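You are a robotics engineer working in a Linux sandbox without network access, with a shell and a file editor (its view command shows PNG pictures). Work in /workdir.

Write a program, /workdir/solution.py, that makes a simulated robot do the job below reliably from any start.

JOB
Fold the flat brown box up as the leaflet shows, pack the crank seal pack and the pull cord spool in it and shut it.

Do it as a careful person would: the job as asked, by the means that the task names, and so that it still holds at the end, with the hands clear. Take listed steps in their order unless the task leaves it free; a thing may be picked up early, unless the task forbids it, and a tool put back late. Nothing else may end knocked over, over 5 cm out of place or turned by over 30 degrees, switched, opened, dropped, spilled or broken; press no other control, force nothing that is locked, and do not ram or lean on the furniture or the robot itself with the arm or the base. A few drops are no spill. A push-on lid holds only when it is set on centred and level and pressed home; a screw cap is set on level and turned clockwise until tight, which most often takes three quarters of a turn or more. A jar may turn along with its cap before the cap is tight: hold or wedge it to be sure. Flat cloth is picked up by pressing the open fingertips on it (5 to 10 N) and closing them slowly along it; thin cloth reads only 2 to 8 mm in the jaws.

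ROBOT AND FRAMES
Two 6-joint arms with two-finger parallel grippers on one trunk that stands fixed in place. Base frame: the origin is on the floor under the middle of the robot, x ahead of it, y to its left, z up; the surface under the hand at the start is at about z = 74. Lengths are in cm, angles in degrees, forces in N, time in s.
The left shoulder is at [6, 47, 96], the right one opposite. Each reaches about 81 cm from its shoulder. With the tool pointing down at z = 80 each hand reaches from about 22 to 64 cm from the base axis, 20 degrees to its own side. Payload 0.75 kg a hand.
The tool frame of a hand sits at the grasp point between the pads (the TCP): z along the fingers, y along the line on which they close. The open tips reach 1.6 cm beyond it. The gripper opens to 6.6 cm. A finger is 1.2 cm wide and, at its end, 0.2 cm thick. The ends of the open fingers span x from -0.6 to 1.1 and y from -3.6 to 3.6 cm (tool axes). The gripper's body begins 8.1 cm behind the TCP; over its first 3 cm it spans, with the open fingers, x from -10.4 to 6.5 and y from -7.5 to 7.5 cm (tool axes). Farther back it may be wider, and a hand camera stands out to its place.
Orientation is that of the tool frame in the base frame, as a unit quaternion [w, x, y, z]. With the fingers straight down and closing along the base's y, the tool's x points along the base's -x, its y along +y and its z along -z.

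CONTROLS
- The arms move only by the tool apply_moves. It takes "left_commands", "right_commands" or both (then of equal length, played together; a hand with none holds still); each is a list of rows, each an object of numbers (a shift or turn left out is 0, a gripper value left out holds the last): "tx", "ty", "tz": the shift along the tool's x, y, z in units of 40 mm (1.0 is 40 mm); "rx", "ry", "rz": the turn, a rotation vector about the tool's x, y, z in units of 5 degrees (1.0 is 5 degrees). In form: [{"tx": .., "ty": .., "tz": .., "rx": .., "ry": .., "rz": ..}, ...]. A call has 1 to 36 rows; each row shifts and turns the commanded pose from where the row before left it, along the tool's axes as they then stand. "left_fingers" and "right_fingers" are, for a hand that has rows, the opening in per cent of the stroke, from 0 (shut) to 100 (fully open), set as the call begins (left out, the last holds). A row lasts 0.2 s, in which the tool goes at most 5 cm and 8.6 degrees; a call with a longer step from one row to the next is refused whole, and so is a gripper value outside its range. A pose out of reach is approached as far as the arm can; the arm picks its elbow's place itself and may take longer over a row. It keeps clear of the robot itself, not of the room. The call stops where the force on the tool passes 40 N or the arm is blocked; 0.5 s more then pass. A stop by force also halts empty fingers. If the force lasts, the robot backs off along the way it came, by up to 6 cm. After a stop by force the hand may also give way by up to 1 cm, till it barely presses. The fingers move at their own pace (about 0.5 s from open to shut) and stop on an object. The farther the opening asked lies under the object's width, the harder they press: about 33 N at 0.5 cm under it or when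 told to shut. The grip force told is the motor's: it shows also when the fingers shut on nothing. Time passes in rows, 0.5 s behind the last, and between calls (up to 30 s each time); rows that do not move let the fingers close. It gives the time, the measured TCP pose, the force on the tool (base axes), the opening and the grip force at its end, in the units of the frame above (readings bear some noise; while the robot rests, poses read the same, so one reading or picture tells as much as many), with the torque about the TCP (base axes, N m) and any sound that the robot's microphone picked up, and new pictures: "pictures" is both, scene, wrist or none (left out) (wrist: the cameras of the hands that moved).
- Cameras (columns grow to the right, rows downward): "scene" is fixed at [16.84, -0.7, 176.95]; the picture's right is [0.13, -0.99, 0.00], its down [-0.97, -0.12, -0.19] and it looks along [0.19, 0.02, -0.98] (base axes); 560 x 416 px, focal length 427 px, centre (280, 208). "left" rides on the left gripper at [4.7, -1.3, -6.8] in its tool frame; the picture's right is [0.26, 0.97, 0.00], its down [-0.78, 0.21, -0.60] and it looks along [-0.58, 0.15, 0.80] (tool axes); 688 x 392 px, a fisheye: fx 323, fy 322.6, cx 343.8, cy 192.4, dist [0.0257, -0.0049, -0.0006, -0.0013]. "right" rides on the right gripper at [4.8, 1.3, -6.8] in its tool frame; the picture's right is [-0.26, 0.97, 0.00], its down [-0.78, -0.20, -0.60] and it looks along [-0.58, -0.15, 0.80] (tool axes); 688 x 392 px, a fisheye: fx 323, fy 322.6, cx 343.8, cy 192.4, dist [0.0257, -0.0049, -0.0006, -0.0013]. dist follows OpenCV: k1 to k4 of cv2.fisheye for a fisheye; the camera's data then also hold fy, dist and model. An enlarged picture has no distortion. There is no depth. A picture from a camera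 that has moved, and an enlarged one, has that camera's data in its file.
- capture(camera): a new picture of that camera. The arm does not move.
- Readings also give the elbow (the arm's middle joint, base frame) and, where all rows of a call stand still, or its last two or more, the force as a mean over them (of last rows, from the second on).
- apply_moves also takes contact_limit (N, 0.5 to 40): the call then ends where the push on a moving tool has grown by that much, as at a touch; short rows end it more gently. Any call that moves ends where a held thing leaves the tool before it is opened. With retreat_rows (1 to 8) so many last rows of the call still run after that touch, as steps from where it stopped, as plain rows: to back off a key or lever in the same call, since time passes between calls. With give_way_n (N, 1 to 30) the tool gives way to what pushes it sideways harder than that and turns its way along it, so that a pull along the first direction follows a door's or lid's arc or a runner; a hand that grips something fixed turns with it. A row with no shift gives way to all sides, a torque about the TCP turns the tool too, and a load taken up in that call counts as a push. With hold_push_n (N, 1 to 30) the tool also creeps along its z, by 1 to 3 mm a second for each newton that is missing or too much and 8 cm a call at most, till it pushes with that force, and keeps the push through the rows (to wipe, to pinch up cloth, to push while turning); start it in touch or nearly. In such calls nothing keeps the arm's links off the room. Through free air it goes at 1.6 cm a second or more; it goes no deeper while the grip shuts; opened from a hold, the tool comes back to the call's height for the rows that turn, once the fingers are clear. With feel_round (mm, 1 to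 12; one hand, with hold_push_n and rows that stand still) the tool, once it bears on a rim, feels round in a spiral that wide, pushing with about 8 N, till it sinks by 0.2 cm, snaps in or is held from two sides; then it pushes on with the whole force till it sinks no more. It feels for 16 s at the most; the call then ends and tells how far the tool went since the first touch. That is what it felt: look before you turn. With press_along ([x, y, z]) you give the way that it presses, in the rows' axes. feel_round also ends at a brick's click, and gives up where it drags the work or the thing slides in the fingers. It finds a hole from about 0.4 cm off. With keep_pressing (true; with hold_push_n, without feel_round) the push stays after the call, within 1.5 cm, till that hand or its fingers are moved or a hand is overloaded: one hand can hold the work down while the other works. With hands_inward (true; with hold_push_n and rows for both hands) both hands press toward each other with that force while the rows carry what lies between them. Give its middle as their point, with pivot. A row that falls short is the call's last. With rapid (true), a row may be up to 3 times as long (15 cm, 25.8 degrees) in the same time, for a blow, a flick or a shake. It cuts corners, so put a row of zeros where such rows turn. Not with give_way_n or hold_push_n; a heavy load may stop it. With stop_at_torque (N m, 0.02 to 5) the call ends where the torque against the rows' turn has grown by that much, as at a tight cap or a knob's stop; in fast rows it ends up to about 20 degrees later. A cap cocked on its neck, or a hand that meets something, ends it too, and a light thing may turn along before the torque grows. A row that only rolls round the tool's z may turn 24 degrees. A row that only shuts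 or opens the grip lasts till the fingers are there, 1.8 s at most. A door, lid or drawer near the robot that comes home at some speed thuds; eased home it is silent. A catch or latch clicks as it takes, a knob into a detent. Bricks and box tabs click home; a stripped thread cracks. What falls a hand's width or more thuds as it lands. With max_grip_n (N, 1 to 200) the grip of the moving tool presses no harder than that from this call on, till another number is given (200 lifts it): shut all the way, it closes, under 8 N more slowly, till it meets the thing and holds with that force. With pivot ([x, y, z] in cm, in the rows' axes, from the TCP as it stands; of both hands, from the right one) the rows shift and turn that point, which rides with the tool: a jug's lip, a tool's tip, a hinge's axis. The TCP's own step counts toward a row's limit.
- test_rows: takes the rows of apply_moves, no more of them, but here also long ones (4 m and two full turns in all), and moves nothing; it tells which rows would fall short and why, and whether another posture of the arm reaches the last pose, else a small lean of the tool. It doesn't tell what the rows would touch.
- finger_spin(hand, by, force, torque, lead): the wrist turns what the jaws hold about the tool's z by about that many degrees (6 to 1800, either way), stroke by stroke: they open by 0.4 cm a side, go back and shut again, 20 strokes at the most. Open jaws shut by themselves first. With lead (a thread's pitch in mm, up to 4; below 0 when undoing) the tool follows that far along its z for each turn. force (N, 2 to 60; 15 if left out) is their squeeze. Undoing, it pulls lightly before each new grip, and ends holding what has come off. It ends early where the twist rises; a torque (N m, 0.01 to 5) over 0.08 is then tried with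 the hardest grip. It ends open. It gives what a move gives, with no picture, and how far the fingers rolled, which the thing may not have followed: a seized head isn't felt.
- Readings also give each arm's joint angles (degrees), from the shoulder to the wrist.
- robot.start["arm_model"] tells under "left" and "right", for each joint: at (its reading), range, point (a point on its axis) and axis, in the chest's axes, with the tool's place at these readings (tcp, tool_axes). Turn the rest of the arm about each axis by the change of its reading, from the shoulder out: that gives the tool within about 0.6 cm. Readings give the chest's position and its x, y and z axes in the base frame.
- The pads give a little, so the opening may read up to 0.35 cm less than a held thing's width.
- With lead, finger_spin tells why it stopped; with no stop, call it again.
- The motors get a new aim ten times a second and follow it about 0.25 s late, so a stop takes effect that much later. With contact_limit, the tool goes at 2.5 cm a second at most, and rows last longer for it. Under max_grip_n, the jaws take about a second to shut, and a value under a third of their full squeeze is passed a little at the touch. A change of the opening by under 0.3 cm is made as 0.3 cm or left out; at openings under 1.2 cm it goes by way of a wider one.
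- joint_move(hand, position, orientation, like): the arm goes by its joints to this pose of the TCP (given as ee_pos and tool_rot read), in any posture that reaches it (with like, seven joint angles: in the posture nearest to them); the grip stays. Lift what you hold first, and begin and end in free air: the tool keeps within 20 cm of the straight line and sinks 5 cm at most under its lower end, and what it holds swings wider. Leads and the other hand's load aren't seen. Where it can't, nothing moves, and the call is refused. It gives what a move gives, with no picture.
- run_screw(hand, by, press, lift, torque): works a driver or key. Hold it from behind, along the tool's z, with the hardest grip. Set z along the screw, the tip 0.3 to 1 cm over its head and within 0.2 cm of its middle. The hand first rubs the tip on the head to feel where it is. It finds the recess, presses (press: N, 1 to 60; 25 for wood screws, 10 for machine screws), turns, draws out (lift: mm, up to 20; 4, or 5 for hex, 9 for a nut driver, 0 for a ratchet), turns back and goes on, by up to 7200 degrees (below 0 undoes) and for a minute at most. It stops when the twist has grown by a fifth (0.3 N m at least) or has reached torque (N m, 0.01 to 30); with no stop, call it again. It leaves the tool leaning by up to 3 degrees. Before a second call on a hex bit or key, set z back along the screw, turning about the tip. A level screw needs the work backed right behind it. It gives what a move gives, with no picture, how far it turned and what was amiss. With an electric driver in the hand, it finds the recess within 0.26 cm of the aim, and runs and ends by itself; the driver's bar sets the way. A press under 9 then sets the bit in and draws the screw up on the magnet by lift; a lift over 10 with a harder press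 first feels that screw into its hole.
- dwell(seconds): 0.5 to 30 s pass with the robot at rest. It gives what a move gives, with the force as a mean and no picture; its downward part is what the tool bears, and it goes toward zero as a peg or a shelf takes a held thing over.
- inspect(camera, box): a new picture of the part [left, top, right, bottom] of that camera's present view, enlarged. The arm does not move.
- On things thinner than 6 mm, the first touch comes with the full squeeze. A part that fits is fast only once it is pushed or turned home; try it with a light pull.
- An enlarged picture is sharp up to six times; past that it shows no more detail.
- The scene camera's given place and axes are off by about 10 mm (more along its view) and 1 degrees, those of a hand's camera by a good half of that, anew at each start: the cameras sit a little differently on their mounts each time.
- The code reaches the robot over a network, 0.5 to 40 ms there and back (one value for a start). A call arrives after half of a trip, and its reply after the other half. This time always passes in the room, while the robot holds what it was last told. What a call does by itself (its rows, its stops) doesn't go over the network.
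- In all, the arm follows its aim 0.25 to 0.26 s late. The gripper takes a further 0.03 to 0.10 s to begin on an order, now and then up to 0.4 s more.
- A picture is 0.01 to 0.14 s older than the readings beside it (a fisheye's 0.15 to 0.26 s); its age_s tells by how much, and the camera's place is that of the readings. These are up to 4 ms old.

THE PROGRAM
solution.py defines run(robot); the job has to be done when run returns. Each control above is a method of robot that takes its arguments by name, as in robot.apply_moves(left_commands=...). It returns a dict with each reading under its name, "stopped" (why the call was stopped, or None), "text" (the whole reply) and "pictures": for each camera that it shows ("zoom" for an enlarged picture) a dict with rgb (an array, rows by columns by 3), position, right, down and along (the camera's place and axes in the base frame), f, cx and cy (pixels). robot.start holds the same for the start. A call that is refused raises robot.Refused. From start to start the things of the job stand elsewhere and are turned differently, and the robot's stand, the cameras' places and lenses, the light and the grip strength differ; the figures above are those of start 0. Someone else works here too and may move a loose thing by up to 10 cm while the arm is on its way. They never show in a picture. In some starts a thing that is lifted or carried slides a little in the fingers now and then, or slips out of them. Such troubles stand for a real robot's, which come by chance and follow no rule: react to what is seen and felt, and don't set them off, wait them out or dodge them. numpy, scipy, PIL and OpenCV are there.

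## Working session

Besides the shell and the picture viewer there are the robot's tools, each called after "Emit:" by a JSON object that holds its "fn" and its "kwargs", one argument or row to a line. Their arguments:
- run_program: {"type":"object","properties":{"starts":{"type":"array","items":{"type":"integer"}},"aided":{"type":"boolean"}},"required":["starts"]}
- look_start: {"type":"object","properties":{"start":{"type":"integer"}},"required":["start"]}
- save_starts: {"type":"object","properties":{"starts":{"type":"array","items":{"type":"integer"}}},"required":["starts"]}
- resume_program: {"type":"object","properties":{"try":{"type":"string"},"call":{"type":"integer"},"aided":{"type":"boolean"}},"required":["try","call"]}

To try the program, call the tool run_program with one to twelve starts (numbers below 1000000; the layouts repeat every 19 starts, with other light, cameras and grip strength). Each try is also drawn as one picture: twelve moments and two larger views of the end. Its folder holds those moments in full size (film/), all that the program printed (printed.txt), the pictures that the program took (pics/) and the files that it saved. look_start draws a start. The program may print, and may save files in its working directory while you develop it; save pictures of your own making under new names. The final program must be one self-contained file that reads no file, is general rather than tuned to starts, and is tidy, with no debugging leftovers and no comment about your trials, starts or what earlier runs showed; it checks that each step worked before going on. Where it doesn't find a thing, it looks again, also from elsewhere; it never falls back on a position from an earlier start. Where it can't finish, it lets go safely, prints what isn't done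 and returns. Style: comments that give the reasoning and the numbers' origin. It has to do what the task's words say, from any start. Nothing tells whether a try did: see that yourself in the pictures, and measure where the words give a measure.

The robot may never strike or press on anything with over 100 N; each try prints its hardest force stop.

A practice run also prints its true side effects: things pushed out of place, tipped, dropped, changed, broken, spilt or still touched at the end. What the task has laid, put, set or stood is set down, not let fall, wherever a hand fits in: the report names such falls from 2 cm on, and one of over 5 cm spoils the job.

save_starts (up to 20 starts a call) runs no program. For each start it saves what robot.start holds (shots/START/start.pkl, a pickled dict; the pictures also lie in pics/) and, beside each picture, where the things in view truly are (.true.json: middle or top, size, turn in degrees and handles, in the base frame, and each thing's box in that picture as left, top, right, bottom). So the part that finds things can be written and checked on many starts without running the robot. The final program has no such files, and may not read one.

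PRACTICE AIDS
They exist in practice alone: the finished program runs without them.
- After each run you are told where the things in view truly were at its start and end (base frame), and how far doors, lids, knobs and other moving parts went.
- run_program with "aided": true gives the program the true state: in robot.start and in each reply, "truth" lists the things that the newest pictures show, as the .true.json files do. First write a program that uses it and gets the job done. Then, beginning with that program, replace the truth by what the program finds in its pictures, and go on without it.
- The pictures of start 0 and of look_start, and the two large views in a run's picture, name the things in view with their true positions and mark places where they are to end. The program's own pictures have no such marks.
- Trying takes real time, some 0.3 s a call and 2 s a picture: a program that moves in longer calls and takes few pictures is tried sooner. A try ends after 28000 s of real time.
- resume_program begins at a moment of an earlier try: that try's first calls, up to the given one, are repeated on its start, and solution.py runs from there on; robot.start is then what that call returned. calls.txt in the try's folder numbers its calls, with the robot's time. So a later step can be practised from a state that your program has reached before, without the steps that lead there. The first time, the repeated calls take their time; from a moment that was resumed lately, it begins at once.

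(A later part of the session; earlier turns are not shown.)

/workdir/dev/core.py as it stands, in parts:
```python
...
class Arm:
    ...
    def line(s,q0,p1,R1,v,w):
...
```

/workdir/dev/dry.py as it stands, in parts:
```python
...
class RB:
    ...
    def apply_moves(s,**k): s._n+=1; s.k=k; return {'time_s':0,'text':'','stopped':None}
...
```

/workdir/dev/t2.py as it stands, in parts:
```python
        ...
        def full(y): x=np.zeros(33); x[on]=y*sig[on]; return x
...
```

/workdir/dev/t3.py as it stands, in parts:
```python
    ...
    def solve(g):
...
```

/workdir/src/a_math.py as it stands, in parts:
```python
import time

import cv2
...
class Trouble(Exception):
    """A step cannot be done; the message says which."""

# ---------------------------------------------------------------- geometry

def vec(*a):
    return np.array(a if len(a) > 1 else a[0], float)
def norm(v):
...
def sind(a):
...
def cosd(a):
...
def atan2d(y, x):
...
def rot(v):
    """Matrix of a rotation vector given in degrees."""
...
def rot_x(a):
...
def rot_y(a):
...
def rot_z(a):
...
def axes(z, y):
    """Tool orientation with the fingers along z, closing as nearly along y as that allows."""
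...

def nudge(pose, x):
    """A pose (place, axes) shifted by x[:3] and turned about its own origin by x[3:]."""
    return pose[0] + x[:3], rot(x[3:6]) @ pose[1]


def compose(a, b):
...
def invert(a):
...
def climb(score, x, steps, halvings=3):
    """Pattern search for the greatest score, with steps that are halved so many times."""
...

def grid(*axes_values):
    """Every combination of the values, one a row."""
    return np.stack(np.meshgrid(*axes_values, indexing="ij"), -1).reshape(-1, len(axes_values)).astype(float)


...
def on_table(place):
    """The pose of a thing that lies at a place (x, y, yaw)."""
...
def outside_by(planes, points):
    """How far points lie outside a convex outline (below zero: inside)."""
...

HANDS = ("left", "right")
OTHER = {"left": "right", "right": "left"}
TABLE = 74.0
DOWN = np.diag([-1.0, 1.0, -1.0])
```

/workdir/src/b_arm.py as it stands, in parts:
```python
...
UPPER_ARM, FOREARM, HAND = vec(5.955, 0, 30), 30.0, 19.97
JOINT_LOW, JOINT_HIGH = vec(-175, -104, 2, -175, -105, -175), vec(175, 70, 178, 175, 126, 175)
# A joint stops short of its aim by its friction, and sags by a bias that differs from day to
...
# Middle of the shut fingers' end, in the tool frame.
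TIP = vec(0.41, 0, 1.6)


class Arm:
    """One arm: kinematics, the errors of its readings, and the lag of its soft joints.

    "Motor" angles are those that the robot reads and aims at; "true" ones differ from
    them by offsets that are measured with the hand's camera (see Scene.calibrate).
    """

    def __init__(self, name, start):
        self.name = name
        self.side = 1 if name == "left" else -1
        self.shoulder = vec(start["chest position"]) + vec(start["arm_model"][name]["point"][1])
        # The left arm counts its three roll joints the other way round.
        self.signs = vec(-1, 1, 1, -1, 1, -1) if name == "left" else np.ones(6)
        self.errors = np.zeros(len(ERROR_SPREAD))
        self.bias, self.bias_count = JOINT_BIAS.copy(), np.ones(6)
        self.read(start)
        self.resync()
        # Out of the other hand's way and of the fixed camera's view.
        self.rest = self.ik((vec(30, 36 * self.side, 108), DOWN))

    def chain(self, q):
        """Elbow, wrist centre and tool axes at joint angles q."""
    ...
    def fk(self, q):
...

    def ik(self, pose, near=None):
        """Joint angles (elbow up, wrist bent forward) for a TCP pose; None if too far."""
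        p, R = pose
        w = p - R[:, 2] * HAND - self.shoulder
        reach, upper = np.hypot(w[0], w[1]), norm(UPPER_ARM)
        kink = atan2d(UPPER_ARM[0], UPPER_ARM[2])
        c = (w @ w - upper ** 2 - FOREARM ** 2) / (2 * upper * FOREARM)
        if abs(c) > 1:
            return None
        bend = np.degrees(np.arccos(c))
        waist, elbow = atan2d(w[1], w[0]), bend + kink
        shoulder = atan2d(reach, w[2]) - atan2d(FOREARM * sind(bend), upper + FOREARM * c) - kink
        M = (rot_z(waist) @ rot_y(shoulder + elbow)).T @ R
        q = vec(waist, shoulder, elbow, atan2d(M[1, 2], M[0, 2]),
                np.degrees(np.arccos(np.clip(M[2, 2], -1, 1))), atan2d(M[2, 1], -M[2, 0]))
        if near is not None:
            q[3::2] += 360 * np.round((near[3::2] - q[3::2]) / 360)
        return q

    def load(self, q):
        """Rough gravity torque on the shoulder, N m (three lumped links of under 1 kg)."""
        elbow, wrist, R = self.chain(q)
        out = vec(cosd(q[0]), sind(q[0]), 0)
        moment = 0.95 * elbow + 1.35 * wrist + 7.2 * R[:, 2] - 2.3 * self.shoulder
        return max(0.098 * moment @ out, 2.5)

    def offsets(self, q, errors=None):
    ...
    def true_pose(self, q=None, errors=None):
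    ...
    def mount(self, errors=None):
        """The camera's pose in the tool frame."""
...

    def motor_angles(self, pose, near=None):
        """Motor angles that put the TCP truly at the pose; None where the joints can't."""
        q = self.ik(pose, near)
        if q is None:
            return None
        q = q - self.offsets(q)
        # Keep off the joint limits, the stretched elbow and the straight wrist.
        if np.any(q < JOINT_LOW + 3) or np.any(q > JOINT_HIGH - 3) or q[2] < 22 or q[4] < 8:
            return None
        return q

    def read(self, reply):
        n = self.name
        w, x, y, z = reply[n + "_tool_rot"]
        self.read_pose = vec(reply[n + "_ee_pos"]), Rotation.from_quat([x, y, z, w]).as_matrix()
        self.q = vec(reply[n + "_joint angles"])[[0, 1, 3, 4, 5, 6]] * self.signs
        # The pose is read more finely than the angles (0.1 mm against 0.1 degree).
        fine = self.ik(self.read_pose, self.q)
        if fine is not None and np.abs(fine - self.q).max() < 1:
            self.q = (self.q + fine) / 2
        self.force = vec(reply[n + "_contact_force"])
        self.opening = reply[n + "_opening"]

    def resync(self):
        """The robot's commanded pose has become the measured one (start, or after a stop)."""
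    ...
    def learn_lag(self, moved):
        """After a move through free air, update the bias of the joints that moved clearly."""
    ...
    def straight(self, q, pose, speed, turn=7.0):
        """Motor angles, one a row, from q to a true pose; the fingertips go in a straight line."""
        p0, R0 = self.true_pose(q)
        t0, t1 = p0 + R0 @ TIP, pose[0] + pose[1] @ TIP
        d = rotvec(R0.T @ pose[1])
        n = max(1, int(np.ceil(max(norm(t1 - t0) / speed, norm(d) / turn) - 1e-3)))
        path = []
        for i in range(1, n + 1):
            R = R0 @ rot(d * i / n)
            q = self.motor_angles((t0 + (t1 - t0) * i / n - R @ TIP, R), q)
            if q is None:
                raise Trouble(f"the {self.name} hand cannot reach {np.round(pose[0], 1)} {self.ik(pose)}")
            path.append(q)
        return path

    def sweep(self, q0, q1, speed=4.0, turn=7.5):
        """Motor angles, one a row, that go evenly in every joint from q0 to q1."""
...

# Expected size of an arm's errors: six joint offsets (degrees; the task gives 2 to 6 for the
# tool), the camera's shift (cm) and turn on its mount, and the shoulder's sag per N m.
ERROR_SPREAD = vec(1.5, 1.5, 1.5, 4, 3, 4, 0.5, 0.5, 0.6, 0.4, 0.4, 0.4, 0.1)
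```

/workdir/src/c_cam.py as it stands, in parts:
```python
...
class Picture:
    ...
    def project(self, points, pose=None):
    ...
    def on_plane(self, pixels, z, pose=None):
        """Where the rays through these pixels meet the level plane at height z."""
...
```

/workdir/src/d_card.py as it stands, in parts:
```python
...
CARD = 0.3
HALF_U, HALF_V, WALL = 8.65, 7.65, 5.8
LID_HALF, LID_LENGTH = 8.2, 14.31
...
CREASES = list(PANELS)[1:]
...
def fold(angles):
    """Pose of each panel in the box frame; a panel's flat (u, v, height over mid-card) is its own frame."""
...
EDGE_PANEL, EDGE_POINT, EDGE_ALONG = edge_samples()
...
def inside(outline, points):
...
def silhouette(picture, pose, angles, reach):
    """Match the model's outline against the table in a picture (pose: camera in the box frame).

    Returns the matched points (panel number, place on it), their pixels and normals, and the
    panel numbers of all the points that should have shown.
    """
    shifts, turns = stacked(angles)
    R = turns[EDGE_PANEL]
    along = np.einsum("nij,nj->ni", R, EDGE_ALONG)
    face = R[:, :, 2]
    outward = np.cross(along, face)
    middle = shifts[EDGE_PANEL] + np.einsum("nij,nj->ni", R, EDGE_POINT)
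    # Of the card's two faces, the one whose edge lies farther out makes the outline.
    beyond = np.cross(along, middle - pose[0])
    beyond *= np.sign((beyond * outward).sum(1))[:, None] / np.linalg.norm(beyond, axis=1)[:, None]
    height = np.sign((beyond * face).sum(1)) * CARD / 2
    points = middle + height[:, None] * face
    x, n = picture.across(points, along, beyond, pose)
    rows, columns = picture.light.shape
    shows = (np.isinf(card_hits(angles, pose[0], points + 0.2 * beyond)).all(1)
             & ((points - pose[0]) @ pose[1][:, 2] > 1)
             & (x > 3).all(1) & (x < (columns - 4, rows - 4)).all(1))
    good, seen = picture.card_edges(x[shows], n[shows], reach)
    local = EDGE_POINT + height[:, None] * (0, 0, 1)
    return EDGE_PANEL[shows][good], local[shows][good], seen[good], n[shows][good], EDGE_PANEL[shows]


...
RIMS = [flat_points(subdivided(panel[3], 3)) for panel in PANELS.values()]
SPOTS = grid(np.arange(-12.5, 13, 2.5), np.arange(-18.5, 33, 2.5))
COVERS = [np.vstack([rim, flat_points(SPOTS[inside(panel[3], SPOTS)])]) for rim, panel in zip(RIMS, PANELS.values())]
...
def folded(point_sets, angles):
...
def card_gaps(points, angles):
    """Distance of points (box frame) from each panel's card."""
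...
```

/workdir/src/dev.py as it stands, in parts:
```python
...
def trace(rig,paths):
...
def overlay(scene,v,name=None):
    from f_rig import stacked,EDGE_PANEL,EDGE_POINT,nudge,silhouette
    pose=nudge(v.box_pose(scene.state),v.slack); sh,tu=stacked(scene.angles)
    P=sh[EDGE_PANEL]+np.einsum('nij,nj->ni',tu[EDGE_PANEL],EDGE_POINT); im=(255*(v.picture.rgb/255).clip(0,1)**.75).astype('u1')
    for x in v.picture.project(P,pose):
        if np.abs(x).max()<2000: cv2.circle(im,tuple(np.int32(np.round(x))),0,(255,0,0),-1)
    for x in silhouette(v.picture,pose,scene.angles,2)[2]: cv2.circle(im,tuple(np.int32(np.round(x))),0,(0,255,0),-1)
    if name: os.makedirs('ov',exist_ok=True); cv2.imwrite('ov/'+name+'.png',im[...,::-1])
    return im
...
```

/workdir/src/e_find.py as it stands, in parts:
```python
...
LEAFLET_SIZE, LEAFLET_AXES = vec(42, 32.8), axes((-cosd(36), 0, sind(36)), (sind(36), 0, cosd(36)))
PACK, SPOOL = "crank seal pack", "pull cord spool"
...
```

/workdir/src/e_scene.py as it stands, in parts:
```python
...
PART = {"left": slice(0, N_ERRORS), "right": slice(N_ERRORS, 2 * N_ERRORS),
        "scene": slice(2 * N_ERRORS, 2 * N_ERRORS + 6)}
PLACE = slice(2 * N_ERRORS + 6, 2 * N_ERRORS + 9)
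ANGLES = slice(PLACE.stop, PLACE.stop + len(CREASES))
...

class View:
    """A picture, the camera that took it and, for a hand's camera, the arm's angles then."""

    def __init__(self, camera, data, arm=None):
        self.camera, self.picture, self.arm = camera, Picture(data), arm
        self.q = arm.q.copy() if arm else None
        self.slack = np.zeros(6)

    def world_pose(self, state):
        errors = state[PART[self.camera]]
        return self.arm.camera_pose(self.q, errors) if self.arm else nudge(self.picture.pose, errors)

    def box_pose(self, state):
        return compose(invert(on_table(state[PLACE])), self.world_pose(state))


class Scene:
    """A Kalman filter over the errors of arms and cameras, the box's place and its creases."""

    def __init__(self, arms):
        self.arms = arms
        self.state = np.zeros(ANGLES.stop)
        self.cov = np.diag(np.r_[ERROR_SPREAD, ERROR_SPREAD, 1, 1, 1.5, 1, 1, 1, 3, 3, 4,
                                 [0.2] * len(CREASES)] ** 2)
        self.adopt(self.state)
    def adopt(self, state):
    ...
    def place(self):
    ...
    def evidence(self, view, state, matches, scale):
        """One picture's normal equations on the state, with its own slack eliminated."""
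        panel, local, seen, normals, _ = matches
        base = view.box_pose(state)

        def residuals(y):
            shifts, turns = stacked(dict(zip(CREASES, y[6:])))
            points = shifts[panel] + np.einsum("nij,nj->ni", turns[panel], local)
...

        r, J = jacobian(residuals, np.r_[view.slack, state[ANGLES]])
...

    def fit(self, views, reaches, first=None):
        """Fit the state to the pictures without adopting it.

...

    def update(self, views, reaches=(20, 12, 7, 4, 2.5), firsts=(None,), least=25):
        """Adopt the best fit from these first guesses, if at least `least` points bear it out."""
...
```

```bash
cd /workdir && mkdir -p old && cp -r src old/src5 && python3 - <<'E'
s=open('src/a_math.py').read()
s=s.replace('''TABLE = 74.0
''','''SIDE = {"left": 1, "right": -1}
TABLE = 74.0
UP = vec(0, 0, 1)
''')
s=s.replace('''def grid(*axes_values):
    """Every combination of the values, one a row."""
    return np.stack(np.meshgrid(*axes_values, indexing="ij"), -1).reshape(-1, len(axes_values)).astype(float)''','''def grid(*values):
    """Every combination of the values, one a row."""
    return np.stack(np.meshgrid(*values, indexing="ij"), -1).reshape(-1, len(values)).astype(float)''')
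s=s.replace('''def nudge(''','''def attitude(lean_u, lean_v, roll):
    """Fingers down, turned by `roll` about the upright, then leant so that they point toward +u and +v.

    At roll 0 the jaws close along v and the hand's camera is on the -u side.
    """
    return rot((lean_v, -lean_u, 0)) @ rot_z(roll) @ np.diag([-1.0, 1.0, -1.0])


def nudge(''')
s=s.replace('DOWN = np.diag([-1.0, 1.0, -1.0])\n','')
i=s.index('HANDS = ('); consts=s[i:]; s=s[:i].rstrip()+'\n'
s=s.replace('''# ---------------------------------------------------------------- geometry
''','''# ---------------------------------------------------------------- geometry

'''+consts.replace('UP = vec(0, 0, 1)','UP = np.array([0.0, 0.0, 1.0])')+'\n')
open('src/a_math.py','w').write(s)

s=open('src/b_arm.py').read()
old=s[s.index('    def ik('):s.index('    def load(')]
new='''    def ik(self, pose, near=None):
        """Joint angles (elbow up, wrist bent forward) for a TCP pose, or for a stack of poses.

        A pose that is too far gives a straight elbow.
        """
        p, R = pose
        w = p - R[..., 2] * HAND - self.shoulder
        c = np.clip(((w * w).sum(-1) - UPPER ** 2 - FOREARM ** 2) / (2 * UPPER * FOREARM), -1, 1)
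        bend, waist = np.degrees(np.arccos(c)), atan2d(w[..., 1], w[..., 0])
        shoulder = (atan2d(np.hypot(w[..., 0], w[..., 1]), w[..., 2]) - KINK
                    - atan2d(FOREARM * sind(bend), UPPER + FOREARM * c))
        # The tool's axes, seen from the forearm.
        pitch, turn = (shoulder + bend + KINK)[..., None], waist[..., None]
        out = R[..., 0, :] * cosd(turn) + R[..., 1, :] * sind(turn)
        x = out * cosd(pitch) - R[..., 2, :] * sind(pitch)
        y = R[..., 1, :] * cosd(turn) - R[..., 0, :] * sind(turn)
        z = out * sind(pitch) + R[..., 2, :] * cosd(pitch)
        q = np.stack([waist, shoulder, bend + KINK, atan2d(y[..., 2], x[..., 2]),
                      np.degrees(np.arccos(np.clip(z[..., 2], -1, 1))), atan2d(z[..., 1], -z[..., 0])], -1)
        if near is not None:
            q[..., 3::2] += 360 * np.round((near - q)[..., 3::2] / 360)
        return q

'''
s=s.replace(old,new)
old=s[s.index('    def motor_angles('):s.index('    def read(')]
new='''    def motor_angles(self, pose, near=None):
        """Motor angles that put the TCP truly at the pose; None where the joints can't."""
        q = self.ik(pose, near)
        q = q - self.offsets(q)
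        return q if spare(q) >= 0 else None

'''
s=s.replace(old,new)
s=s.replace("if fine is not None and np.abs","if np.abs")
s=s.replace(" {self.ik(pose)}","")
s=s.replace("self.side = 1 if name == \"left\" else -1","self.side = SIDE[name]")
s=s.replace("vec(30, 36 * self.side, 108), DOWN)","vec(30, 36 * self.side, 108), attitude(0, 0, 0))")
s=s.replace('''JOINT_LOW, JOINT''','''UPPER, KINK = norm(UPPER_ARM), atan2d(UPPER_ARM[0], UPPER_ARM[2])
JOINT_LOW, JOINT''')
i=s.index('\n\n# Expected size of an arm'); tail=s[i:].strip('\n'); s=s[:i]
s=s.replace('''TIP = vec(0.41, 0, 1.6)
''','''TIP = vec(0.41, 0, 1.6)
OPEN = 6.6
'''+tail+'''


def spare(q):
    """How far joint angles stay from the limits, the straight wrist and the stretched elbow.

    In cm of the tool's way; 4 degrees at the wrist count as 1 cm.
    """
    degrees = np.minimum(np.minimum(q - JOINT_LOW, JOINT_HIGH - q).min(-1) - 3, q[..., 4] - 8)
    return np.minimum(degrees / 4, (UPPER + FOREARM) * (cosd(5.5) - cosd((q[..., 2] - KINK) / 2)))
''')
s=s.replace("(see Scene.calibrate)","(see Job.calibrate)")
open('src/b_arm.py','w').write(s)
E
cat > src/e_room.py <<'E'
from e_find import *  #dev


# ---------------------------------------------------------------- keeping clear

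def finger_balls(opening, depths):
    """Points (as balls of no size) on both fingers' long edges, so far behind their ends."""
    d = vec(depths)[:, None]
    x = np.hstack([-0.08 - 0.353 * d, 0.9 + 0.208 * d])
    y = opening / 2 + np.hstack([0.096 * d, 0.256 + 0.41 * d])
    return np.array([(x[k, i], s * y[k, j], 1.6 - d[k, 0], 0)
                     for k in range(len(d)) for i in (0, 1) for j in (0, 1) for s in (1, -1)])


@functools.lru_cache(None)
def hand_shape(hand, opening):
    """Balls (x, y, z, radius in the tool frame) that cover the fingers, rail, camera, motor and wrist."""
    balls = [(x, s * (opening / 2 + 1.5), z, 1.3) for s in (1, -1) for x in (-1.3, 0, 1.5) for z in (-5, -7)]
    balls += [(x, y, -9.1, 1.3) for x in (-0.8, 0.8) for y in np.linspace(-6.5, 6.5, 7)]
    balls += [(5.3, -1.3 * SIDE[hand], -8.3, 1.2), (3.2, -1.3 * SIDE[hand], -9, 1.0)]
    balls += [(-1.2, 0, -12, 3.2), (-5.2, 0, -13, 2.0), (-8.7, 0, -12.3, 3.0), (0, 0, -16.3, 4.2), (0, 0, -20, 3.6)]
    return np.vstack([balls, finger_balls(opening, np.arange(0, 5.7, 0.8))])


def hand_balls(hand, pose, opening):
    balls = hand_shape(hand, round(opening, 1))
    return np.c_[pose[0] + balls[:, :3] @ pose[1].T, balls[:, 3]]


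def arm_balls(arm, q, opening):
    """The hand and forearm at motor angles q as balls in the base frame."""
    elbow, wrist, R = arm.chain(q + arm.offsets(q))
    t = np.linspace(0.15, 1, 7)[:, None]
    return np.vstack([hand_balls(arm.name, (wrist + R[:, 2] * HAND, R), opening),
                      np.c_[wrist + t * (elbow - wrist), np.full(7, 3.4)]])


def ball_gaps(balls, others):
    return (cdist(balls[:, :3], others[:, :3]) - others[:, 3]).min(1) - balls[:, 3]


def deck_gaps(points):
    """The robot refuses to bring a hand within x < 17.9 and z < 83.5, where its own deck is."""
    dx, dz = points[..., 0] - 17.9, points[..., 2] - 83.5
    return np.where((dx > 0) | (dz > 0), np.hypot(np.maximum(dx, 0), np.maximum(dz, 0)), np.maximum(dx, dz))


def thing_gaps(name, place, points):
    p, R = on_table(place)
    local = (points - p) @ R
    if name == PACK:
        aside = np.linalg.norm(np.maximum(np.abs(local[..., :2]) - (5, 2.5), 0), axis=-1)
    else:
        aside = np.maximum(np.linalg.norm(local[..., :2], axis=-1) - 2.6, 0)
    return np.hypot(aside, np.maximum(local[..., 2] - 2, 0))


class Room:
    """The table and what stands on it besides the box."""

    def __init__(self):
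        self.table, self.leaflet = None, None
        self.things = {}    # the pack and the spool, while they lie outside the box: name: place

    def board(self):
        return compose(on_table(self.leaflet), (np.zeros(3), LEAFLET_AXES))

    def leaflet_gaps(self, points):
        """Distance from the leaflet and its stand, which takes up 20 cm behind it."""
        if self.leaflet is None:
            return np.full(points.shape[:-1], np.inf)
        p, R = self.board()
        local, (width, height) = (points - p) @ R, LEAFLET_SIZE
        return np.linalg.norm(local - np.clip(local, (-width / 2, 0, -20), (width / 2, height, 0)), axis=-1)

    def fixed_gaps(self, points):
        """Distance from what a hand has to go round; beyond the shoulders, walls may stand."""
        return np.min([deck_gaps(points), self.leaflet_gaps(points) - 1, 62 - points[..., 1]], 0)

    def backdrop(self, picture, pose):
        """The picture at half size: +1 for card that may be the box's, -1 where it surely isn't.

        Walls, floor and the leaflet's drawings are brown too, so they count for nothing.
        """
        rows, columns = picture.light[::2, ::2].shape
        pixels = grid(2 * np.arange(rows), 2 * np.arange(columns))[:, ::-1]
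        ground = picture.on_plane(pixels, TABLE, pose)
        over_table = outside_by(self.table, ground) < -1 if self.table else True
        on_board = np.zeros(len(ground), bool)
        if self.leaflet is not None:
            p, R = self.board()
            eye, end = (pose[0] - p) @ R, (ground - p) @ R
            met = eye + (end - eye) * (eye[2] / np.maximum(eye[2] - end[:, 2:], 1e-3))
            on_board = (end[:, 2] < 0) & (np.abs(met[:, 0]) < LEAFLET_SIZE[0] / 2 + 2) & (met[:, 1] < LEAFLET_SIZE[1] + 2)
        card, table, white = (mask[::2, ::2].ravel() for mask in (picture.card, picture.table, picture.white))
        return (np.float32(card & over_table & ~on_board) - (table | white & on_board)).reshape(rows, columns)
E
python3 - <<'E'
s=open('/workdir/src/a_math.py').read()
s=s.replace("import time\n","import functools\nimport time  #dev\n")
open('/workdir/src/a_math.py','w').write(s)
s=open('/workdir/src/e_scene.py').read()
old=s[s.index('    def update('):]
new='''    def update(self, views, reaches, first):
        """Adopt the fit of the outline from a first guess, if 25 points or more bear it out."""
        state, cov, fitting = self.fit(views, reaches, first)
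        if fitting < 25:
            return False
        self.adopt(state)
        self.cov = cov
        return True

    def search(self, views, backdrops, wide):
        """A first guess of the state: the one whose silhouette covers most card and least table.

        Unlike the fit of the outline this cannot lock on to a wrong edge. With `wide`, the box
        is sought up to 12 cm and 40 degrees from where it was.
        """
        spread = np.sqrt(np.diag(self.cov))
        cm2 = [(2 * norm(v.box_pose(self.state)[0]) / v.picture.f[0]) ** 2 for v in views]

        def score(state):
            # A standard deviation away from what is expected costs as much as 1 cm2 of card.
            covered = sum(k * b[v.shadow(state) > 0].sum() for v, b, k in zip(views, backdrops, cm2))
            return covered - (((state - self.state) / spread) ** 2).sum()

        def changed(state, where, value):
            state = state.copy()
            state[where] = value
            return state

        state = self.state
        if wide:
            places = self.place + grid(np.arange(-12, 13, 3), np.arange(-12, 13, 3), np.arange(-40, 41, 10))
            state = max((changed(state, PLACE, place) for place in places), key=score)
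        steps = np.zeros(len(state))
        for view in views:
            steps[PART[view.camera]][3:6] = np.where(spread[PART[view.camera]][3:6] > 1.2, 2, 0)
        steps[PLACE] = np.where(spread[PLACE] > 0.3, (1, 1, 2), 0)
        for _ in range(2):
            state = climb(score, state, steps, 2)
            for i in np.r_[ANGLES][spread[ANGLES] > 2]:
                reach = np.arange(-3, 3.01, min(0.5, 3 / spread[i])) * spread[i]
                state = max((changed(state, i, a) for a in np.clip(self.state[i] + reach, -60, 125)), key=score)
        return state

    @staticmethod
    def misfit(views, backdrops, state):
        """Table seen inside the silhouette and card seen round it, as a share of its area."""
        wrong = area = 0
        for view, backdrop in zip(views, backdrops):
            inner = view.shadow(state)
            near, far = (cv2.dilate(inner, np.ones((k, k), np.uint8)) for k in (5, 25))
            wrong += (backdrop[cv2.erode(inner, np.ones((5, 5), np.uint8)) > 0] < 0).sum() + (backdrop[far > near] > 0).sum()
            area += (backdrop[inner > 0] != 0).sum()
        return wrong / max(area, 200)
'''
s=s.replace(old,new)
old=s[s.index('    def fit('):s.index('    def update(')]
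new='''    def fit(self, views, reaches, state):
        """Fit the outline to the pictures, seeking its edges within fewer and fewer pixels.

        Returns the state, its covariance, and how many outline points fit within a pixel or so.
        """
        prior = np.linalg.inv(self.cov)
        for view in views:
            view.slack = np.zeros(6)
        for reach in reaches:
            angles = dict(zip(CREASES, state[ANGLES]))
            matches = [silhouette(v.picture, nudge(v.box_pose(state), v.slack), angles, reach) for v in views]
            for _ in range(2):
                parts = [self.evidence(v, state, m, max(0.5, reach / 5)) for v, m in zip(views, matches)]
                H = prior + sum(p[0] for p in parts)
                step = -np.linalg.solve(H, prior @ (state - self.state) + sum(p[1] for p in parts))
                state = state + step
                for view, part in zip(views, parts):
                    view.slack = part[2](step)
        return state, np.linalg.inv(H), sum((np.abs(p[3]) < 1.2).sum() for p in parts)

'''
s=s.replace(old,new)
s=s.replace("panel, local, seen, normals, _ = matches","panel, local, seen, normals = matches")
s=s.replace('''self.world_pose(state))

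''','''self.world_pose(state))

    def shadow(self, state):
        """The box's silhouette in the picture at half size."""
        mask, pose = np.zeros(self.picture.light[::2, ::2].shape, np.uint8), self.box_pose(state)
        pixels = self.picture.project(np.vstack(folded_rims(tuple(state[ANGLES]))), pose)
        for rim in np.split(np.int32(np.clip(pixels, -5000, 5000) * 4), RIM_ENDS):
            cv2.fillPoly(mask, [rim], 1, shift=3)
        return mask

''',1)
s=s.replace('''class View:''','''@functools.lru_cache(8)
def folded_rims(angles):
    return folded(RIMS, dict(zip(CREASES, angles)))


class View:''')
open('/workdir/src/e_scene.py','w').write(s)
s=open('/workdir/src/d_card.py').read()
s=s.replace('''    Returns the matched points (panel number, place on it), their pixels and normals, and the
    panel numbers of all the points that should have shown.
''','''    Returns the matched points (panel number, place on it), their pixels and their normals.
''').replace(", n[shows][good], EDGE_PANEL[shows]",", n[shows][good]")
s=s.replace("SPOTS = grid","RIM_ENDS = np.cumsum([len(rim) for rim in RIMS])[:-1]\nSPOTS = grid")
open('/workdir/src/d_card.py','w').write(s)
E
cat > src/f_rig.py <<'E'
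from e_room import *  #dev


# ---------------------------------------------------------------- moving

def station(point, R, push=(0, 0, 0), contact=TIP):
    """A tool pose that brings `contact` (tool frame) to a point, and the push of the fingers there."""
    return (vec(point) - R @ contact, R), vec(push)


def in_room(place, *stations):
    """Stations of a thing's frame in the base frame, with the thing at this place."""
    frame = on_table(place)
    return [(compose(frame, pose), frame[1] @ push) for pose, push in stations]


class Act:
    """What a hand does in one go, in the frame of what it works on.

    It comes to `start` through free air with the jaws `opening` wide and then runs its legs.
    `helper` is the start and opening of the other hand, if that joins in.
    """

    def __init__(self, hand, start, opening, helper=None):
        self.hand, self.legs = hand, []
        self.starts = {hand: (start, opening), **({OTHER[hand]: helper} if helper else {})}

    def then(self, speed, *stations, other=None, opening=None, **options):
        """Add a leg through stations, at `speed` cm a row; options are those of Rig.perform."""
        paths = {self.hand: stations, **({OTHER[self.hand]: other} if other else {})}
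        self.legs.append((speed, paths, opening, options))
        return self

    def poses(self, hand):
        """Every pose of one hand, with its opening."""
        (pose, _), opening = self.starts[hand]
        poses = [(pose, opening)]
        for _, paths, width, _ in self.legs:
            opening = opening if width is None or hand != self.hand else width
            poses += [(pose, opening) for pose, _ in paths.get(hand, ())]
        return poses

    def balls(self, hand, first=0):
        """The room that one hand takes up, thinned out to one ball a cubic centimetre."""
        balls = np.vstack([hand_balls(hand, *pose) for pose in self.poses(hand)[first:]])
        return balls[np.unique(np.round(balls), axis=0, return_index=True)[1]]


class Rig:
    """Both arms, moved by true poses, and the cameras."""

    def __init__(self, robot):
        self.robot, self.reply = robot, robot.start
        self.arms = {hand: Arm(hand, robot.start) for hand in HANDS}
        self.scene, self.room = Scene(self.arms), Room()
        self.clicks = 0
        self.holding = None    # the act by which a hand is pressing the box down

    def take(self, reply):
        self.reply = reply
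        self.clicks += sum(line.count("click") for line in reply["text"].splitlines() if "heard" in line)
        for arm in self.arms.values():
            arm.read(reply)

    def play(self, paths, fingers=None, wait=0, free=False, **options):
        """Run paths (hand: list of motor angles and push) together; False if they were cut short.

        fingers gives openings in cm; wait adds rows at rest; free says that nothing is touched
        on the way, so that the joints' lag can be learned from it.
        """
        count = max(max(len(path) for path in paths.values()) + wait, 1)
        paths = {hand: list(path) or [(self.arms[hand].goal, self.arms[hand].push)] for hand, path in paths.items()}
        paths = {hand: path + path[-1:] * (count - len(path)) for hand, path in paths.items()}
        for hand, width in (fingers or {}).items():
            options[hand + "_fingers"] = float(np.clip(100 * width / OPEN, 0, 100))
        before = {hand: self.arms[hand].q for hand in paths}
        for i in range(0, count, 36):
            rows = {hand + "_commands": self.arms[hand].rows(path[i:i + 36]) for hand, path in paths.items()}
            self.take(self.robot.apply_moves(**rows, **options))
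            trace(self, paths)  #dev
            if self.reply["stopped"] or "out of reach" in self.reply["text"]:
                for hand in paths:
                    self.arms[hand].resync()
                return False
        if free:
            for hand in paths:
                self.arms[hand].learn_lag(self.arms[hand].q - before[hand])
        return True

    def path(self, hand, stations, speed, turn):
        """A path through stations of the base frame, in straight lines."""
        arm = self.arms[hand]
        path = [(arm.goal, arm.push)]
        for pose, push in stations:
            q, before = path[-1]
            leg = arm.straight(q, pose, speed, turn)
            # A push grows by 3 N a row at most.
            leg += leg[-1:] * (int(norm(push - before) / 3) + 1 - len(leg))
            path += [(q, before + (push - before) * (i + 1) / len(leg)) for i, q in enumerate(leg)]
        return path[1:]

    def move(self, speed, stations, turn=7.0, **options):
        """Take the hands through their stations (hand: list) at `speed` cm and `turn` degrees a row."""
        return self.play({hand: self.path(hand, way, speed, turn) for hand, way in stations.items()}, **options)

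    def perform(self, act, place):
        """Run an act's legs on a thing at this place; False as soon as one goes wrong.

        Besides the options of `play`, a leg may have `relax` (stop pushing first, where the
        hand now is) and `grip` (the least and greatest opening that means "held").
        """
        arm = self.arms[act.hand]
        for speed, paths, opening, options in act.legs:
            options = dict(options, fingers=None if opening is None else {act.hand: opening})
            least, most = options.pop("grip", (-1, 99))
            if options.pop("relax", False):
                arm.goal, arm.push = arm.q.copy(), np.zeros(3)
            stations = {hand: in_room(place, *way) for hand, way in paths.items()}
            if not self.move(speed, stations, **options) or not least <= arm.opening <= most:
                return False
        return True

    def back_off(self, hand, opening):
        """Stop pushing, let go, and draw the fingers out the way they point, then upward."""
        arm = self.arms[hand]
        arm.goal, arm.push = arm.q.copy(), np.zeros(3)
        self.play({hand: []})
        self.play({hand: []}, {hand: opening}, wait=2, max_grip_n=200)
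        for back, up in ((4, 0), (2, 5), (0, 3)):
            p, R = arm.true_pose(arm.goal)
            pose = p - back * R[:, 2] + up * UP, R
            if arm.motor_angles(pose, arm.goal) is not None and self.room.fixed_gaps(pose[0] - 10 * R[:, 2]) > 3:
                self.move(1.2, {hand: [(pose, np.zeros(3))]})

    def from_other(self, hand, balls):
        other = self.arms[OTHER[hand]]
        return ball_gaps(balls, arm_balls(other, other.goal, other.opening))

    def clearance(self, hand, angles, opening):
        """For each set of motor angles, how far the arm stays from everything (cm)."""
        balls = np.vstack([arm_balls(self.arms[hand], q, opening) for q in angles])
        points, (p, R) = balls[:, :3], on_table(self.scene.place)
        gaps = [*card_gaps((points - p) @ R, self.scene.angles).values(), points[:, 2] - TABLE,
                *(thing_gaps(*thing, points) for thing in self.room.things.items()), self.room.fixed_gaps(points) + 1]
        gaps = np.minimum(np.min(gaps, 0) - balls[:, 3], self.from_other(hand, balls) - 0.5)
        return gaps.reshape(len(angles), -1).min(1)

    def route(self, hand, q1, opening):
        """Joint sweeps from where the hand is to q1 that keep 2.5 cm clear, or nearly; else None."""
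        arm = self.arms[hand]
        q0 = arm.goal

        def raised(q, back, up):
            p, R = arm.true_pose(q)
            return arm.motor_angles((p - back * R[:, 2] + up * UP, R), q)

        def slack(vias):
            path = [q for a, b in zip([q0] + vias, vias + [q1]) for q, _ in arm.sweep(a, b, 2.5, 10)]
            tips = np.array([arm.fk(q)[0] for q in path])
            # Near its two ends the way may be as tight as they are.
            wanted = np.min([np.minimum(2.5, gap - 0.3 + 0.2 * np.linalg.norm(tips - arm.fk(q)[0], axis=1))
                             for q, gap in zip((q0, q1), ends)], 0)
            return (self.clearance(hand, path, opening) - wanted).min()

        ends = self.clearance(hand, (q0, q1), opening)
        rises = ((0, 0), (6, 0), (0, 7), (6, 7), (4, 14))
        lists = [[raised(q, *rise) for q, rise in ((q0, a), (q1, b)) if any(rise)] for a in rises for b in rises]
        lists = sorted((vias for vias in lists if all(q is not None for q in vias)), key=len)
        middle = (q0 + q1) / 2
        detours = [q for q in (raised(middle, 0, 12), raised(middle, 10, 15), arm.rest) if q is not None]
        lists += [vias[:1] + [q] + vias[1:] for q in detours for vias in lists if len(vias) != 1]
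        best = (-np.inf, None)
        for vias in lists:
            best = max(best, (slack(vias), vias), key=lambda b: b[0])
            if best[0] >= 0:
                break
        if best[0] > -1.2:
            return [row for a, b in zip([q0] + best[1], best[1] + [q1]) for row in arm.sweep(a, b)]

    def travel(self, hand, q, opening=OPEN, polite=False):
        """Bring a hand through free air to motor angles q; an idle other hand makes way, unless `polite`."""
        arm, other = self.arms[hand], OTHER[hand]
        if np.abs(q - arm.goal).max() < 0.5 and abs(opening - arm.opening) < 0.3:
            return
        crowded = self.from_other(hand, arm_balls(arm, q, opening)).min() < 0.5
        rows = None if crowded else self.route(hand, q, opening)
        if rows is None and not polite and not self.is_holding(other):
            self.retire(other)
            rows = self.route(hand, q, opening)
        if rows is None:
            raise Trouble(f"no free way for the {hand} hand")
        if not self.play({hand: rows}, {hand: opening}, free=True):
            self.back_off(hand, opening)
            raise Trouble(f"the {hand} hand was stopped on its way")

    def retire(self, hand):
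        self.travel(hand, self.arms[hand].rest, polite=True)

    def is_holding(self, hand):
        return self.holding is not None and self.holding.hand == hand

    def make_way(self, hand, poses):
        """Send the other hand off if it is idle and within 2 cm of these poses (with openings) of this one."""
        arm = self.arms[hand]
        balls = np.vstack([arm_balls(arm, arm.ik(pose), opening) for pose, opening in poses])
        if self.from_other(hand, balls).min() < 2 and not self.is_holding(OTHER[hand]):
            self.retire(OTHER[hand])

    def approach(self, act, place):
        """Bring the act's hands to their starts."""
        if len(act.starts) == 1:
            self.make_way(act.hand, [(compose(on_table(place), pose), w) for pose, w in act.poses(act.hand)])
        for hand, (start, opening) in act.starts.items():
            q = self.arms[hand].motor_angles(in_room(place, start)[0][0])
            if q is None:
                raise Trouble(f"the {hand} hand cannot reach its work")
            self.travel(hand, q, opening)

    def let_go(self):
        """Lift the hand that holds the box down."""
        if self.holding is not None:
            hand, arm = self.holding.hand, self.arms[self.holding.hand]
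            p, R = arm.true_pose()
            poses = [(p + up * UP, R) for up in (0.3, 8.5)]
            self.make_way(hand, [(pose, arm.opening) for pose in poses])
            self.holding = None
            self.move(2, {hand: [(pose, np.zeros(3)) for pose in poses]})

    def viewpoints(self, hand, target, distance=26):
        """Motor angles from which the hand's camera sees a point well, each with its line of sight."""
        arm = self.arms[hand]
        sights = [-UP] + [rot_z(a) @ rot_y(tilt) @ -UP for tilt in (22, 42) for a in range(0, 360, 45)]
        found = []
        for sight in sights:
            for spin in range(0, 360, 45):
                # The fingers fill the picture's lower half, so the point is put 15 degrees above its middle.
                camera = target - distance * sight, axes(sight, (cosd(spin), sind(spin), 0)) @ rot_x(-15)
                q = arm.motor_angles(compose(camera, invert(arm.mount())))
                if q is not None and spare(q) > 1.5 and abs(q[3]) < 120:
                    found.append((q, sight))
        gaps = self.clearance(hand, [q for q, _ in found], OPEN) if found else []
        return [view for view, gap in zip(found, gaps) if gap > 3]

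    def views(self, *cameras):
        return [View(c, self.robot.capture(camera=c)["pictures"][c], self.arms.get(c)) for c in cameras]

    def shots(self, views):
        return [(view.picture, view.world_pose(self.scene.state)) for view in views]

    def tip(self, hand):
        """Where the middle of the fingertips truly is, in the box frame."""
        p, R = compose(invert(on_table(self.scene.place)), self.arms[hand].true_pose())
        return p + R @ TIP
E
cat > src/g_acts.py <<'E'
from f_rig import *  #dev


# ---------------------------------------------------------------- the folds
#
# A crease springs back to about 0.62 * (its greatest angle) - 4 degrees, once that angle has
# been held for 3.5 s (17 rows). So whatever has to stay square by itself is bent to some 155.
# The table is slippery: one hand presses the box down while the other works on it.

def mark(s):
    return "+" if s > 0 else "-"


def pad_corner(R, outward):
    """The lowest point on the pad of that open finger which lies toward `outward` (tool frame)."""
    return TIP + (-0.49 * np.sign(round(R[2, 0], 1)), OPEN / 2 * np.sign(R[:, 1] @ outward), 0)


class Swing:
    """Stations for one open finger's pad that follows a panel round a crease on the table."""

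    def __init__(self, R, hinge, outward):
        self.R, self.hinge, self.outward = R, vec(*hinge, 0), vec(*outward, 0)
        self.pad = pad_corner(R, self.outward)

    def at(self, out, up, push=(0, 0, 0)):
        return station(self.hinge + out * self.outward + up * UP, self.R, push, self.pad)

    def arc(self, angle, radius, inward=0.0, onward=0.0, sink=0.0):
        c, s = cosd(angle), sind(angle)
        push = (-inward * c - onward * s) * self.outward + (onward * c - inward * s) * UP
        return self.at(radius * c, radius * s - sink, push)


def hold(hand, point, leans, force, opening=0.0):
    """Press on the flat card. Open jaws, with their two tips, also keep it from turning."""
    def at(z, push=0):
        return station((*point, z), attitude(*leans), (0, 0, -push))
    return Act(hand, at(9), opening).then(2, at(1.5), free=True).then(0.5, at(CARD), at(CARD, force))


def pry(hand, swing, radius, height, end, force):
    """Lift a panel by its free edge, which is `height` above the table.

    No finger fits under flat card. So a pad that leans like a ramp is pressed against the edge,
    hard enough for friction to carry it, and goes up the arc with it. The tip is held down while
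    that push builds up, or it would ride over the edge.
    """
    begin = np.degrees(np.arcsin(np.clip(height / radius, 0, 1)))
    sink, down = min(height, 1.8), height < 0.5
    out, low = radius * cosd(begin) + 0.4, radius * sind(begin) - sink

    def lifted(a, share=1.0):
        return swing.arc(a, radius, share * force * np.interp(a, (15, 70), (1, 0.4)), share * min(0.18 * (a - begin), 3.5), sink)

    act = Act(hand, swing.at(radius + 0.8, 9), OPEN).then(2, swing.at(out, low + 1.2), free=True)
    act.then(0.4, swing.at(out, low, -2 * down * UP)).then(0.4, swing.arc(begin, radius, force, -7 * down, sink))
    act.then(0.4, *map(lifted, np.linspace(begin, end, 5)), wait=8)
    act.then(0.6, lifted(0.7 * end, 0.5), swing.arc(0.5 * end, radius + 0.2, sink=sink), swing.at(radius + 0.9, 2))
    return act.then(2, swing.at(radius + 0.9, 9), free=True)


def side_swing(hand, s, lean, roll):
    # Leaning 11 degrees keeps the idle finger off the card.
    own = SIDE[hand]
    return Swing(attitude(-11 * s, -lean * own, roll * own), (HALF_U * s, 2 * own), (s, 0))


def lift_side(hand, swing, angle):
    """Two strokes bring a side to about 30 degrees, from where a finger gets behind it."""
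    return pry(hand, swing, 5.77, 5.77 * sind(max(angle, 0)), 30 if angle < 7 else 66, 14)


def fold_side(hand, swing, angle):
    """Push a side over to 155 degrees. Its ears then lie on the walls and resist, hence 11 N."""
    out, low = 5.77 * cosd(angle) + 0.35, min(5.77 * sind(angle) - 1.5, 4)

    def over(a, push):
        return swing.arc(a - 2, 4.5, onward=push)

    act = Act(hand, swing.at(out + 0.8, 9), OPEN).then(1.5, swing.at(out + 0.8, low), free=True)
    act.then(0.5, swing.at(out, low), *(swing.arc(a, 5.77, 2, min(0.15 * (a - angle), 4), 1.4) for a in np.arange(angle + 8, 92, 13)))
    act.then(0.6, over(105, 4), over(120, 4.5), over(135, 6), over(146, 9), over(155, 11), wait=19)
    return act.then(0.9, over(135, 2), over(120, 2), over(100, 2), swing.at(2.85, 4.7), swing.at(2.85, 9))


def on_card(angles, panel, point, fingers, flip, **changes):
    """A station with the fingertips at a point of a panel, pointing as given in its frame."""
    p, R = fold({**angles, **changes})[panel]
    return station(p + R @ vec(point), R @ axes(fingers, (0, 0, flip)))


# One card between the pads reads 0.2, nothing 0.0.
ONE_CARD = (0.08, 0.45)


def bend(hand, grip, angle, most, rest, wide):
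    """Take a panel by its faces and turn it about its crease; grip(angle, back) gives the stations.

    Pushing won't do here: the crease that the panel hangs from is softer than its own.
    """
    act = Act(hand, grip(angle, 6), wide).then(1.5, grip(angle, 0), free=True)
    act.then(1, opening=0, wait=3, grip=ONE_CARD)
    act.then(0.7, *(grip(a, 0) for a in np.linspace(angle, most, 10)[1:]), wait=17, grip=ONE_CARD)
    act.then(0.7, *(grip(a, 0) for a in np.linspace(most, rest, 5)[1:]))
    return act.then(1, opening=2.6, wait=2).then(1.5, grip(rest, 6))


def fold_ear(hand, angles, s, t, flip):
    side, ear = "side" + mark(s), ("back ear" if t > 0 else "front ear") + mark(s)

    def grip(angle, back):
        return on_card(angles, ear, (s * (12.4 + 0.85 * back), t * 11.2, 0), (-s, 0, 0), flip, **{ear: angle, side: 87})

    # Folding the side has bent the ear backward by up to 30 degrees; the wide jaws gather it in.
    return bend(hand, grip, max(angles[ear], 2), 156, 88, 5.4)


def turn_wing(angles, s, tilt, flip):
    """A wing can be turned to 120 degrees in the grip; then the hand would meet the flap."""
    wing, fingers = "wing" + mark(s), vec(-s * sind(tilt), -cosd(tilt), 0)

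    def grip(angle, back):
        return on_card(angles, wing, vec(s * 12.2, 24, 0) - 1.2 * back * fingers, fingers, flip, **{wing: angle})

    return bend("left", grip, angles[wing], 120, 68, 4)


def pinch_wing(angles, s, tilt, flip):
    """Squeeze wing and lid together, 4.1 cm from their crease, to 166 degrees.

    That leaves the wing at about 94; under 87 it would jam on the side's top as the lid shuts.
    """
    lid = fold(angles)["lid"]

    def half(angle):
        return (180 - angle) / 2

    def width(angle):
        return 2 * (4.1 * sind(half(angle)) + CARD / 2 * cosd(half(angle)))

    def at(angle, back=0.0, v=23.3):
        c, n = cosd(half(angle)), sind(half(angle))
        middle = vec(-s * c, 0, n)
        R = axes(vec(0, -cosd(tilt), 0) + middle * sind(tilt), flip * vec(s * n, 0, c))
        corner = TIP + (0.49 * np.sign(R[:, 0] @ middle), 0, 0)
        point = vec(s * LID_HALF, v, 0) + middle * (4.1 * c - CARD / 2 * n - back)
        return station(lid[0] + lid[1] @ point, lid[1] @ R, contact=corner)

    first = 90 if angles["wing" + mark(s)] < 78 else 100
    act = Act("left", at(first, 4, 28), OPEN).then(1.2, at(first, 4), at(first, 1), free=True).then(0.6, at(first))
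    for angle in np.linspace(first, 166, 5)[1:]:
        act.then(0.8, at(angle), opening=width(angle), wait=1 if angle < 166 else 17)
    return act.then(1, at(110), opening=OPEN).then(1.5, at(100, 3), at(100, 4, 29))


def turn_flap(angles, tilt, flip):
    """The flap is left at under 60 degrees, so that it presses on the front wall from inside."""
    fingers = vec(sind(tilt), -cosd(tilt), 0)

    def grip(angle, back):
        return on_card(angles, "flap", vec(0, 32, 0) - back * fingers, fingers, flip, flap=angle)

    return bend("left", grip, angles["flap"], 105, 59, 4)


def raise_wall(hand, swing, length, radius, push):
    """Slip a finger under the lifted end of the front wall or the lid, `length` from the crease, and stand it up."""
    act = Act(hand, swing.at(length + 1.5, 7), OPEN).then(1.5, swing.at(length + 1.2, 2.5), free=True)
    act.then(0.5, swing.at(length + 1, 0.55), swing.at(length - 0.9, 0.55))
    rise = ((75 / radius, length - 1.5), (150 / radius + 3, (length + radius) / 2 - 0.8), (30, radius))
    act.then(0.9, *(swing.arc(a, r, onward=push) for a, r in rise))
    act.then(0.4 + radius / 20, *(swing.arc(a, radius, onward=push) for a in (45, 60, 75, 90, 98)), wait=15)
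    return act.then(1.7, *(swing.arc(a, radius) for a in (78, 60, 42)), swing.arc(32, length + 2))


def roll_front(angles):
    """Roll the front wall over the ears and snap its tabs into their slots.

    One finger leads the inner wall round while the other, outside, keeps the front wall upright.
    """
    def on_inner(turn, radius):
        top = vec(-HALF_V + 0.68 * sind(turn / 2), 6.07 + 0.68 * cosd(turn / 2))
        return top + radius * vec(sind(turn), cosd(turn)) + CARD / 2 * vec(-cosd(turn), sind(turn))

    def pad(point, tilt, opening=OPEN, turn=0.0, push=0.0):
        return station((0, *point), attitude(0, tilt, 0), push * vec(0, cosd(turn), -sind(turn)), TIP + (0, opening / 2, 0))

    def behind(angle, radius=10.3):
        return pad((-HALF_V - 0.5 - radius * cosd(angle), radius * sind(angle)), 35)

    def astride(z, push=0):
        return station((0, -7.33, z), attitude(0, 0, 0), (0, 0, -push))

    first = min(angles["front"], 60)
    act = Act("right", behind(first - 8, 15), OPEN).then(1.5, behind(first - 8))
    act.then(0.7, *map(behind, np.linspace(first, 88, 5)),
             *(pad(on_inner(turn, 4.6), 35 - turn / 18, OPEN, turn, 4) for turn in range(15, 91, 15)), wait=2)
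    for turn, radius, tilt in ((110, 4.6, 20), (128, 4.6, 8), (146, 4.6, 0), (162, 4.4, -2)):
        point = on_inner(turn, radius)
        opening = (point[0] + 8.1) / cosd(tilt)
        act.then(0.5, pad(point, tilt, opening, turn, 3), opening=opening, wait=1)
    # The tabs drag on the bottom and lock unless the pinch also lifts them a little. Then a
    # light grip slides down and takes the inner wall along till they click.
    act.then(0.12, astride(2.1), astride(2.7), opening=0, wait=3).then(0.5, opening=0, wait=4, max_grip_n=13)
    for z, push in ((2.5, 5), (2.3, 10), (2.1, 14), (1.8, 16)):
        act.then(0.3, astride(z, push), wait=1)
    return act.then(1, relax=True, wait=3).then(1, opening=3, wait=3, max_grip_n=200).then(1.5, astride(9))


def shut_lid(angles, lean, roll):
    """Shut the lid with the wings inside the sides and the flap inside the front wall.

    The open left hand takes the back wall and the lid like a V-block. The right first keeps the
    box from sliding away, then tucks the flap in, and at last presses the lid home.
    `gape` is the lid's angle above level.
    """
    def left(point, push=(0, 0)):
        return station((0, *point), attitude(0, -lean, 0), (0, *push), TIP - (0, OPEN / 2 + 0.13, 0))

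    def right(point, push=0):
        return station((0, *point), attitude(0, 50, roll), (0, push, 0))

    def press(z, push=0):
        return station((0, -5.5, z), attitude(0, 25, roll), (0, 0, -push))

    def under(angle, radius):
        return left(vec(HALF_V, CARD / 2) + radius * vec(cosd(angle), sind(angle)) + CARD / 2 * vec(sind(angle), -cosd(angle)))

    def along(gape, distance, above=CARD / 2):
        return distance * vec(-cosd(gape), sind(gape)) + above * vec(sind(gape), cosd(gape))

    hinge = vec(HALF_V, 5.94)

    def on_lid(gape, distance, push=6):
        return left(hinge + along(gape, distance), along(gape, 0, -push))

    def on_flap(gape, flap, off=0.25):
        return hinge + along(gape, LID_LENGTH, 0) + along(gape - flap, 3.2, off)

    def steady(gape):
        return on_lid(gape, 4.3 / cosd(gape))

    first, flap = angles["back"] + 0.7 * angles["lid"], angles["flap"]
    act = Act("left", under(first - 14, 27), OPEN, helper=(right((-11, 7)), 0.0))
    act.then(1.2, under(first - 14, 24), under(first - 12, 18), other=[right((-8, 4.3))], free=True)
    act.then(1.2, *(under(a, r) for a, r in ((first, 18), (max(first, 55), 17), (70, 14.5), (82, 12), (90, 10.7))))
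    act.then(0.4, *(on_lid(gape, 4.9) for gape in (75, 60, 50, 40, 34, 30)))
    act.then(1.5, other=[right((-12, 6)), right(on_flap(30, flap, 2) - (3, 0)), right(on_flap(30, flap, 1.5))])
    for gape, angle, push in ((30, flap, 0), (30, 75, 0), (30, 92, 3), (30, 112, 5), (25, 112, 5), (20, 110, 4), (16, 104, 3)):
        act.then(0.5, steady(gape), other=[right(on_flap(gape, angle), push)])
    act.then(1, steady(12), other=[right((-12, 9))]).then(1, other=[press(11), press(9.5)])
    act.then(0.3, steady(1), other=[press(6.05, 7)], wait=22)
    act.then(1, left((6, 10)), left((10, 16)))
    return act.then(1, other=[press(6.3), press(12)])


def grip_side(hand, angles, s, lean, flip):
    """Take a standing side by its top, to slide the box."""
    def at(u):
        return on_card(angles, "side" + mark(s), (s * u, 2 * SIDE[hand], 0), (-s * cosd(lean), -SIDE[hand] * sind(lean), 0), flip)
    return Act(hand, at(19), 3).then(1.5, at(13.4), free=True).then(1, opening=0, wait=3, grip=ONE_CARD)
E
```

```text
(no output)
```

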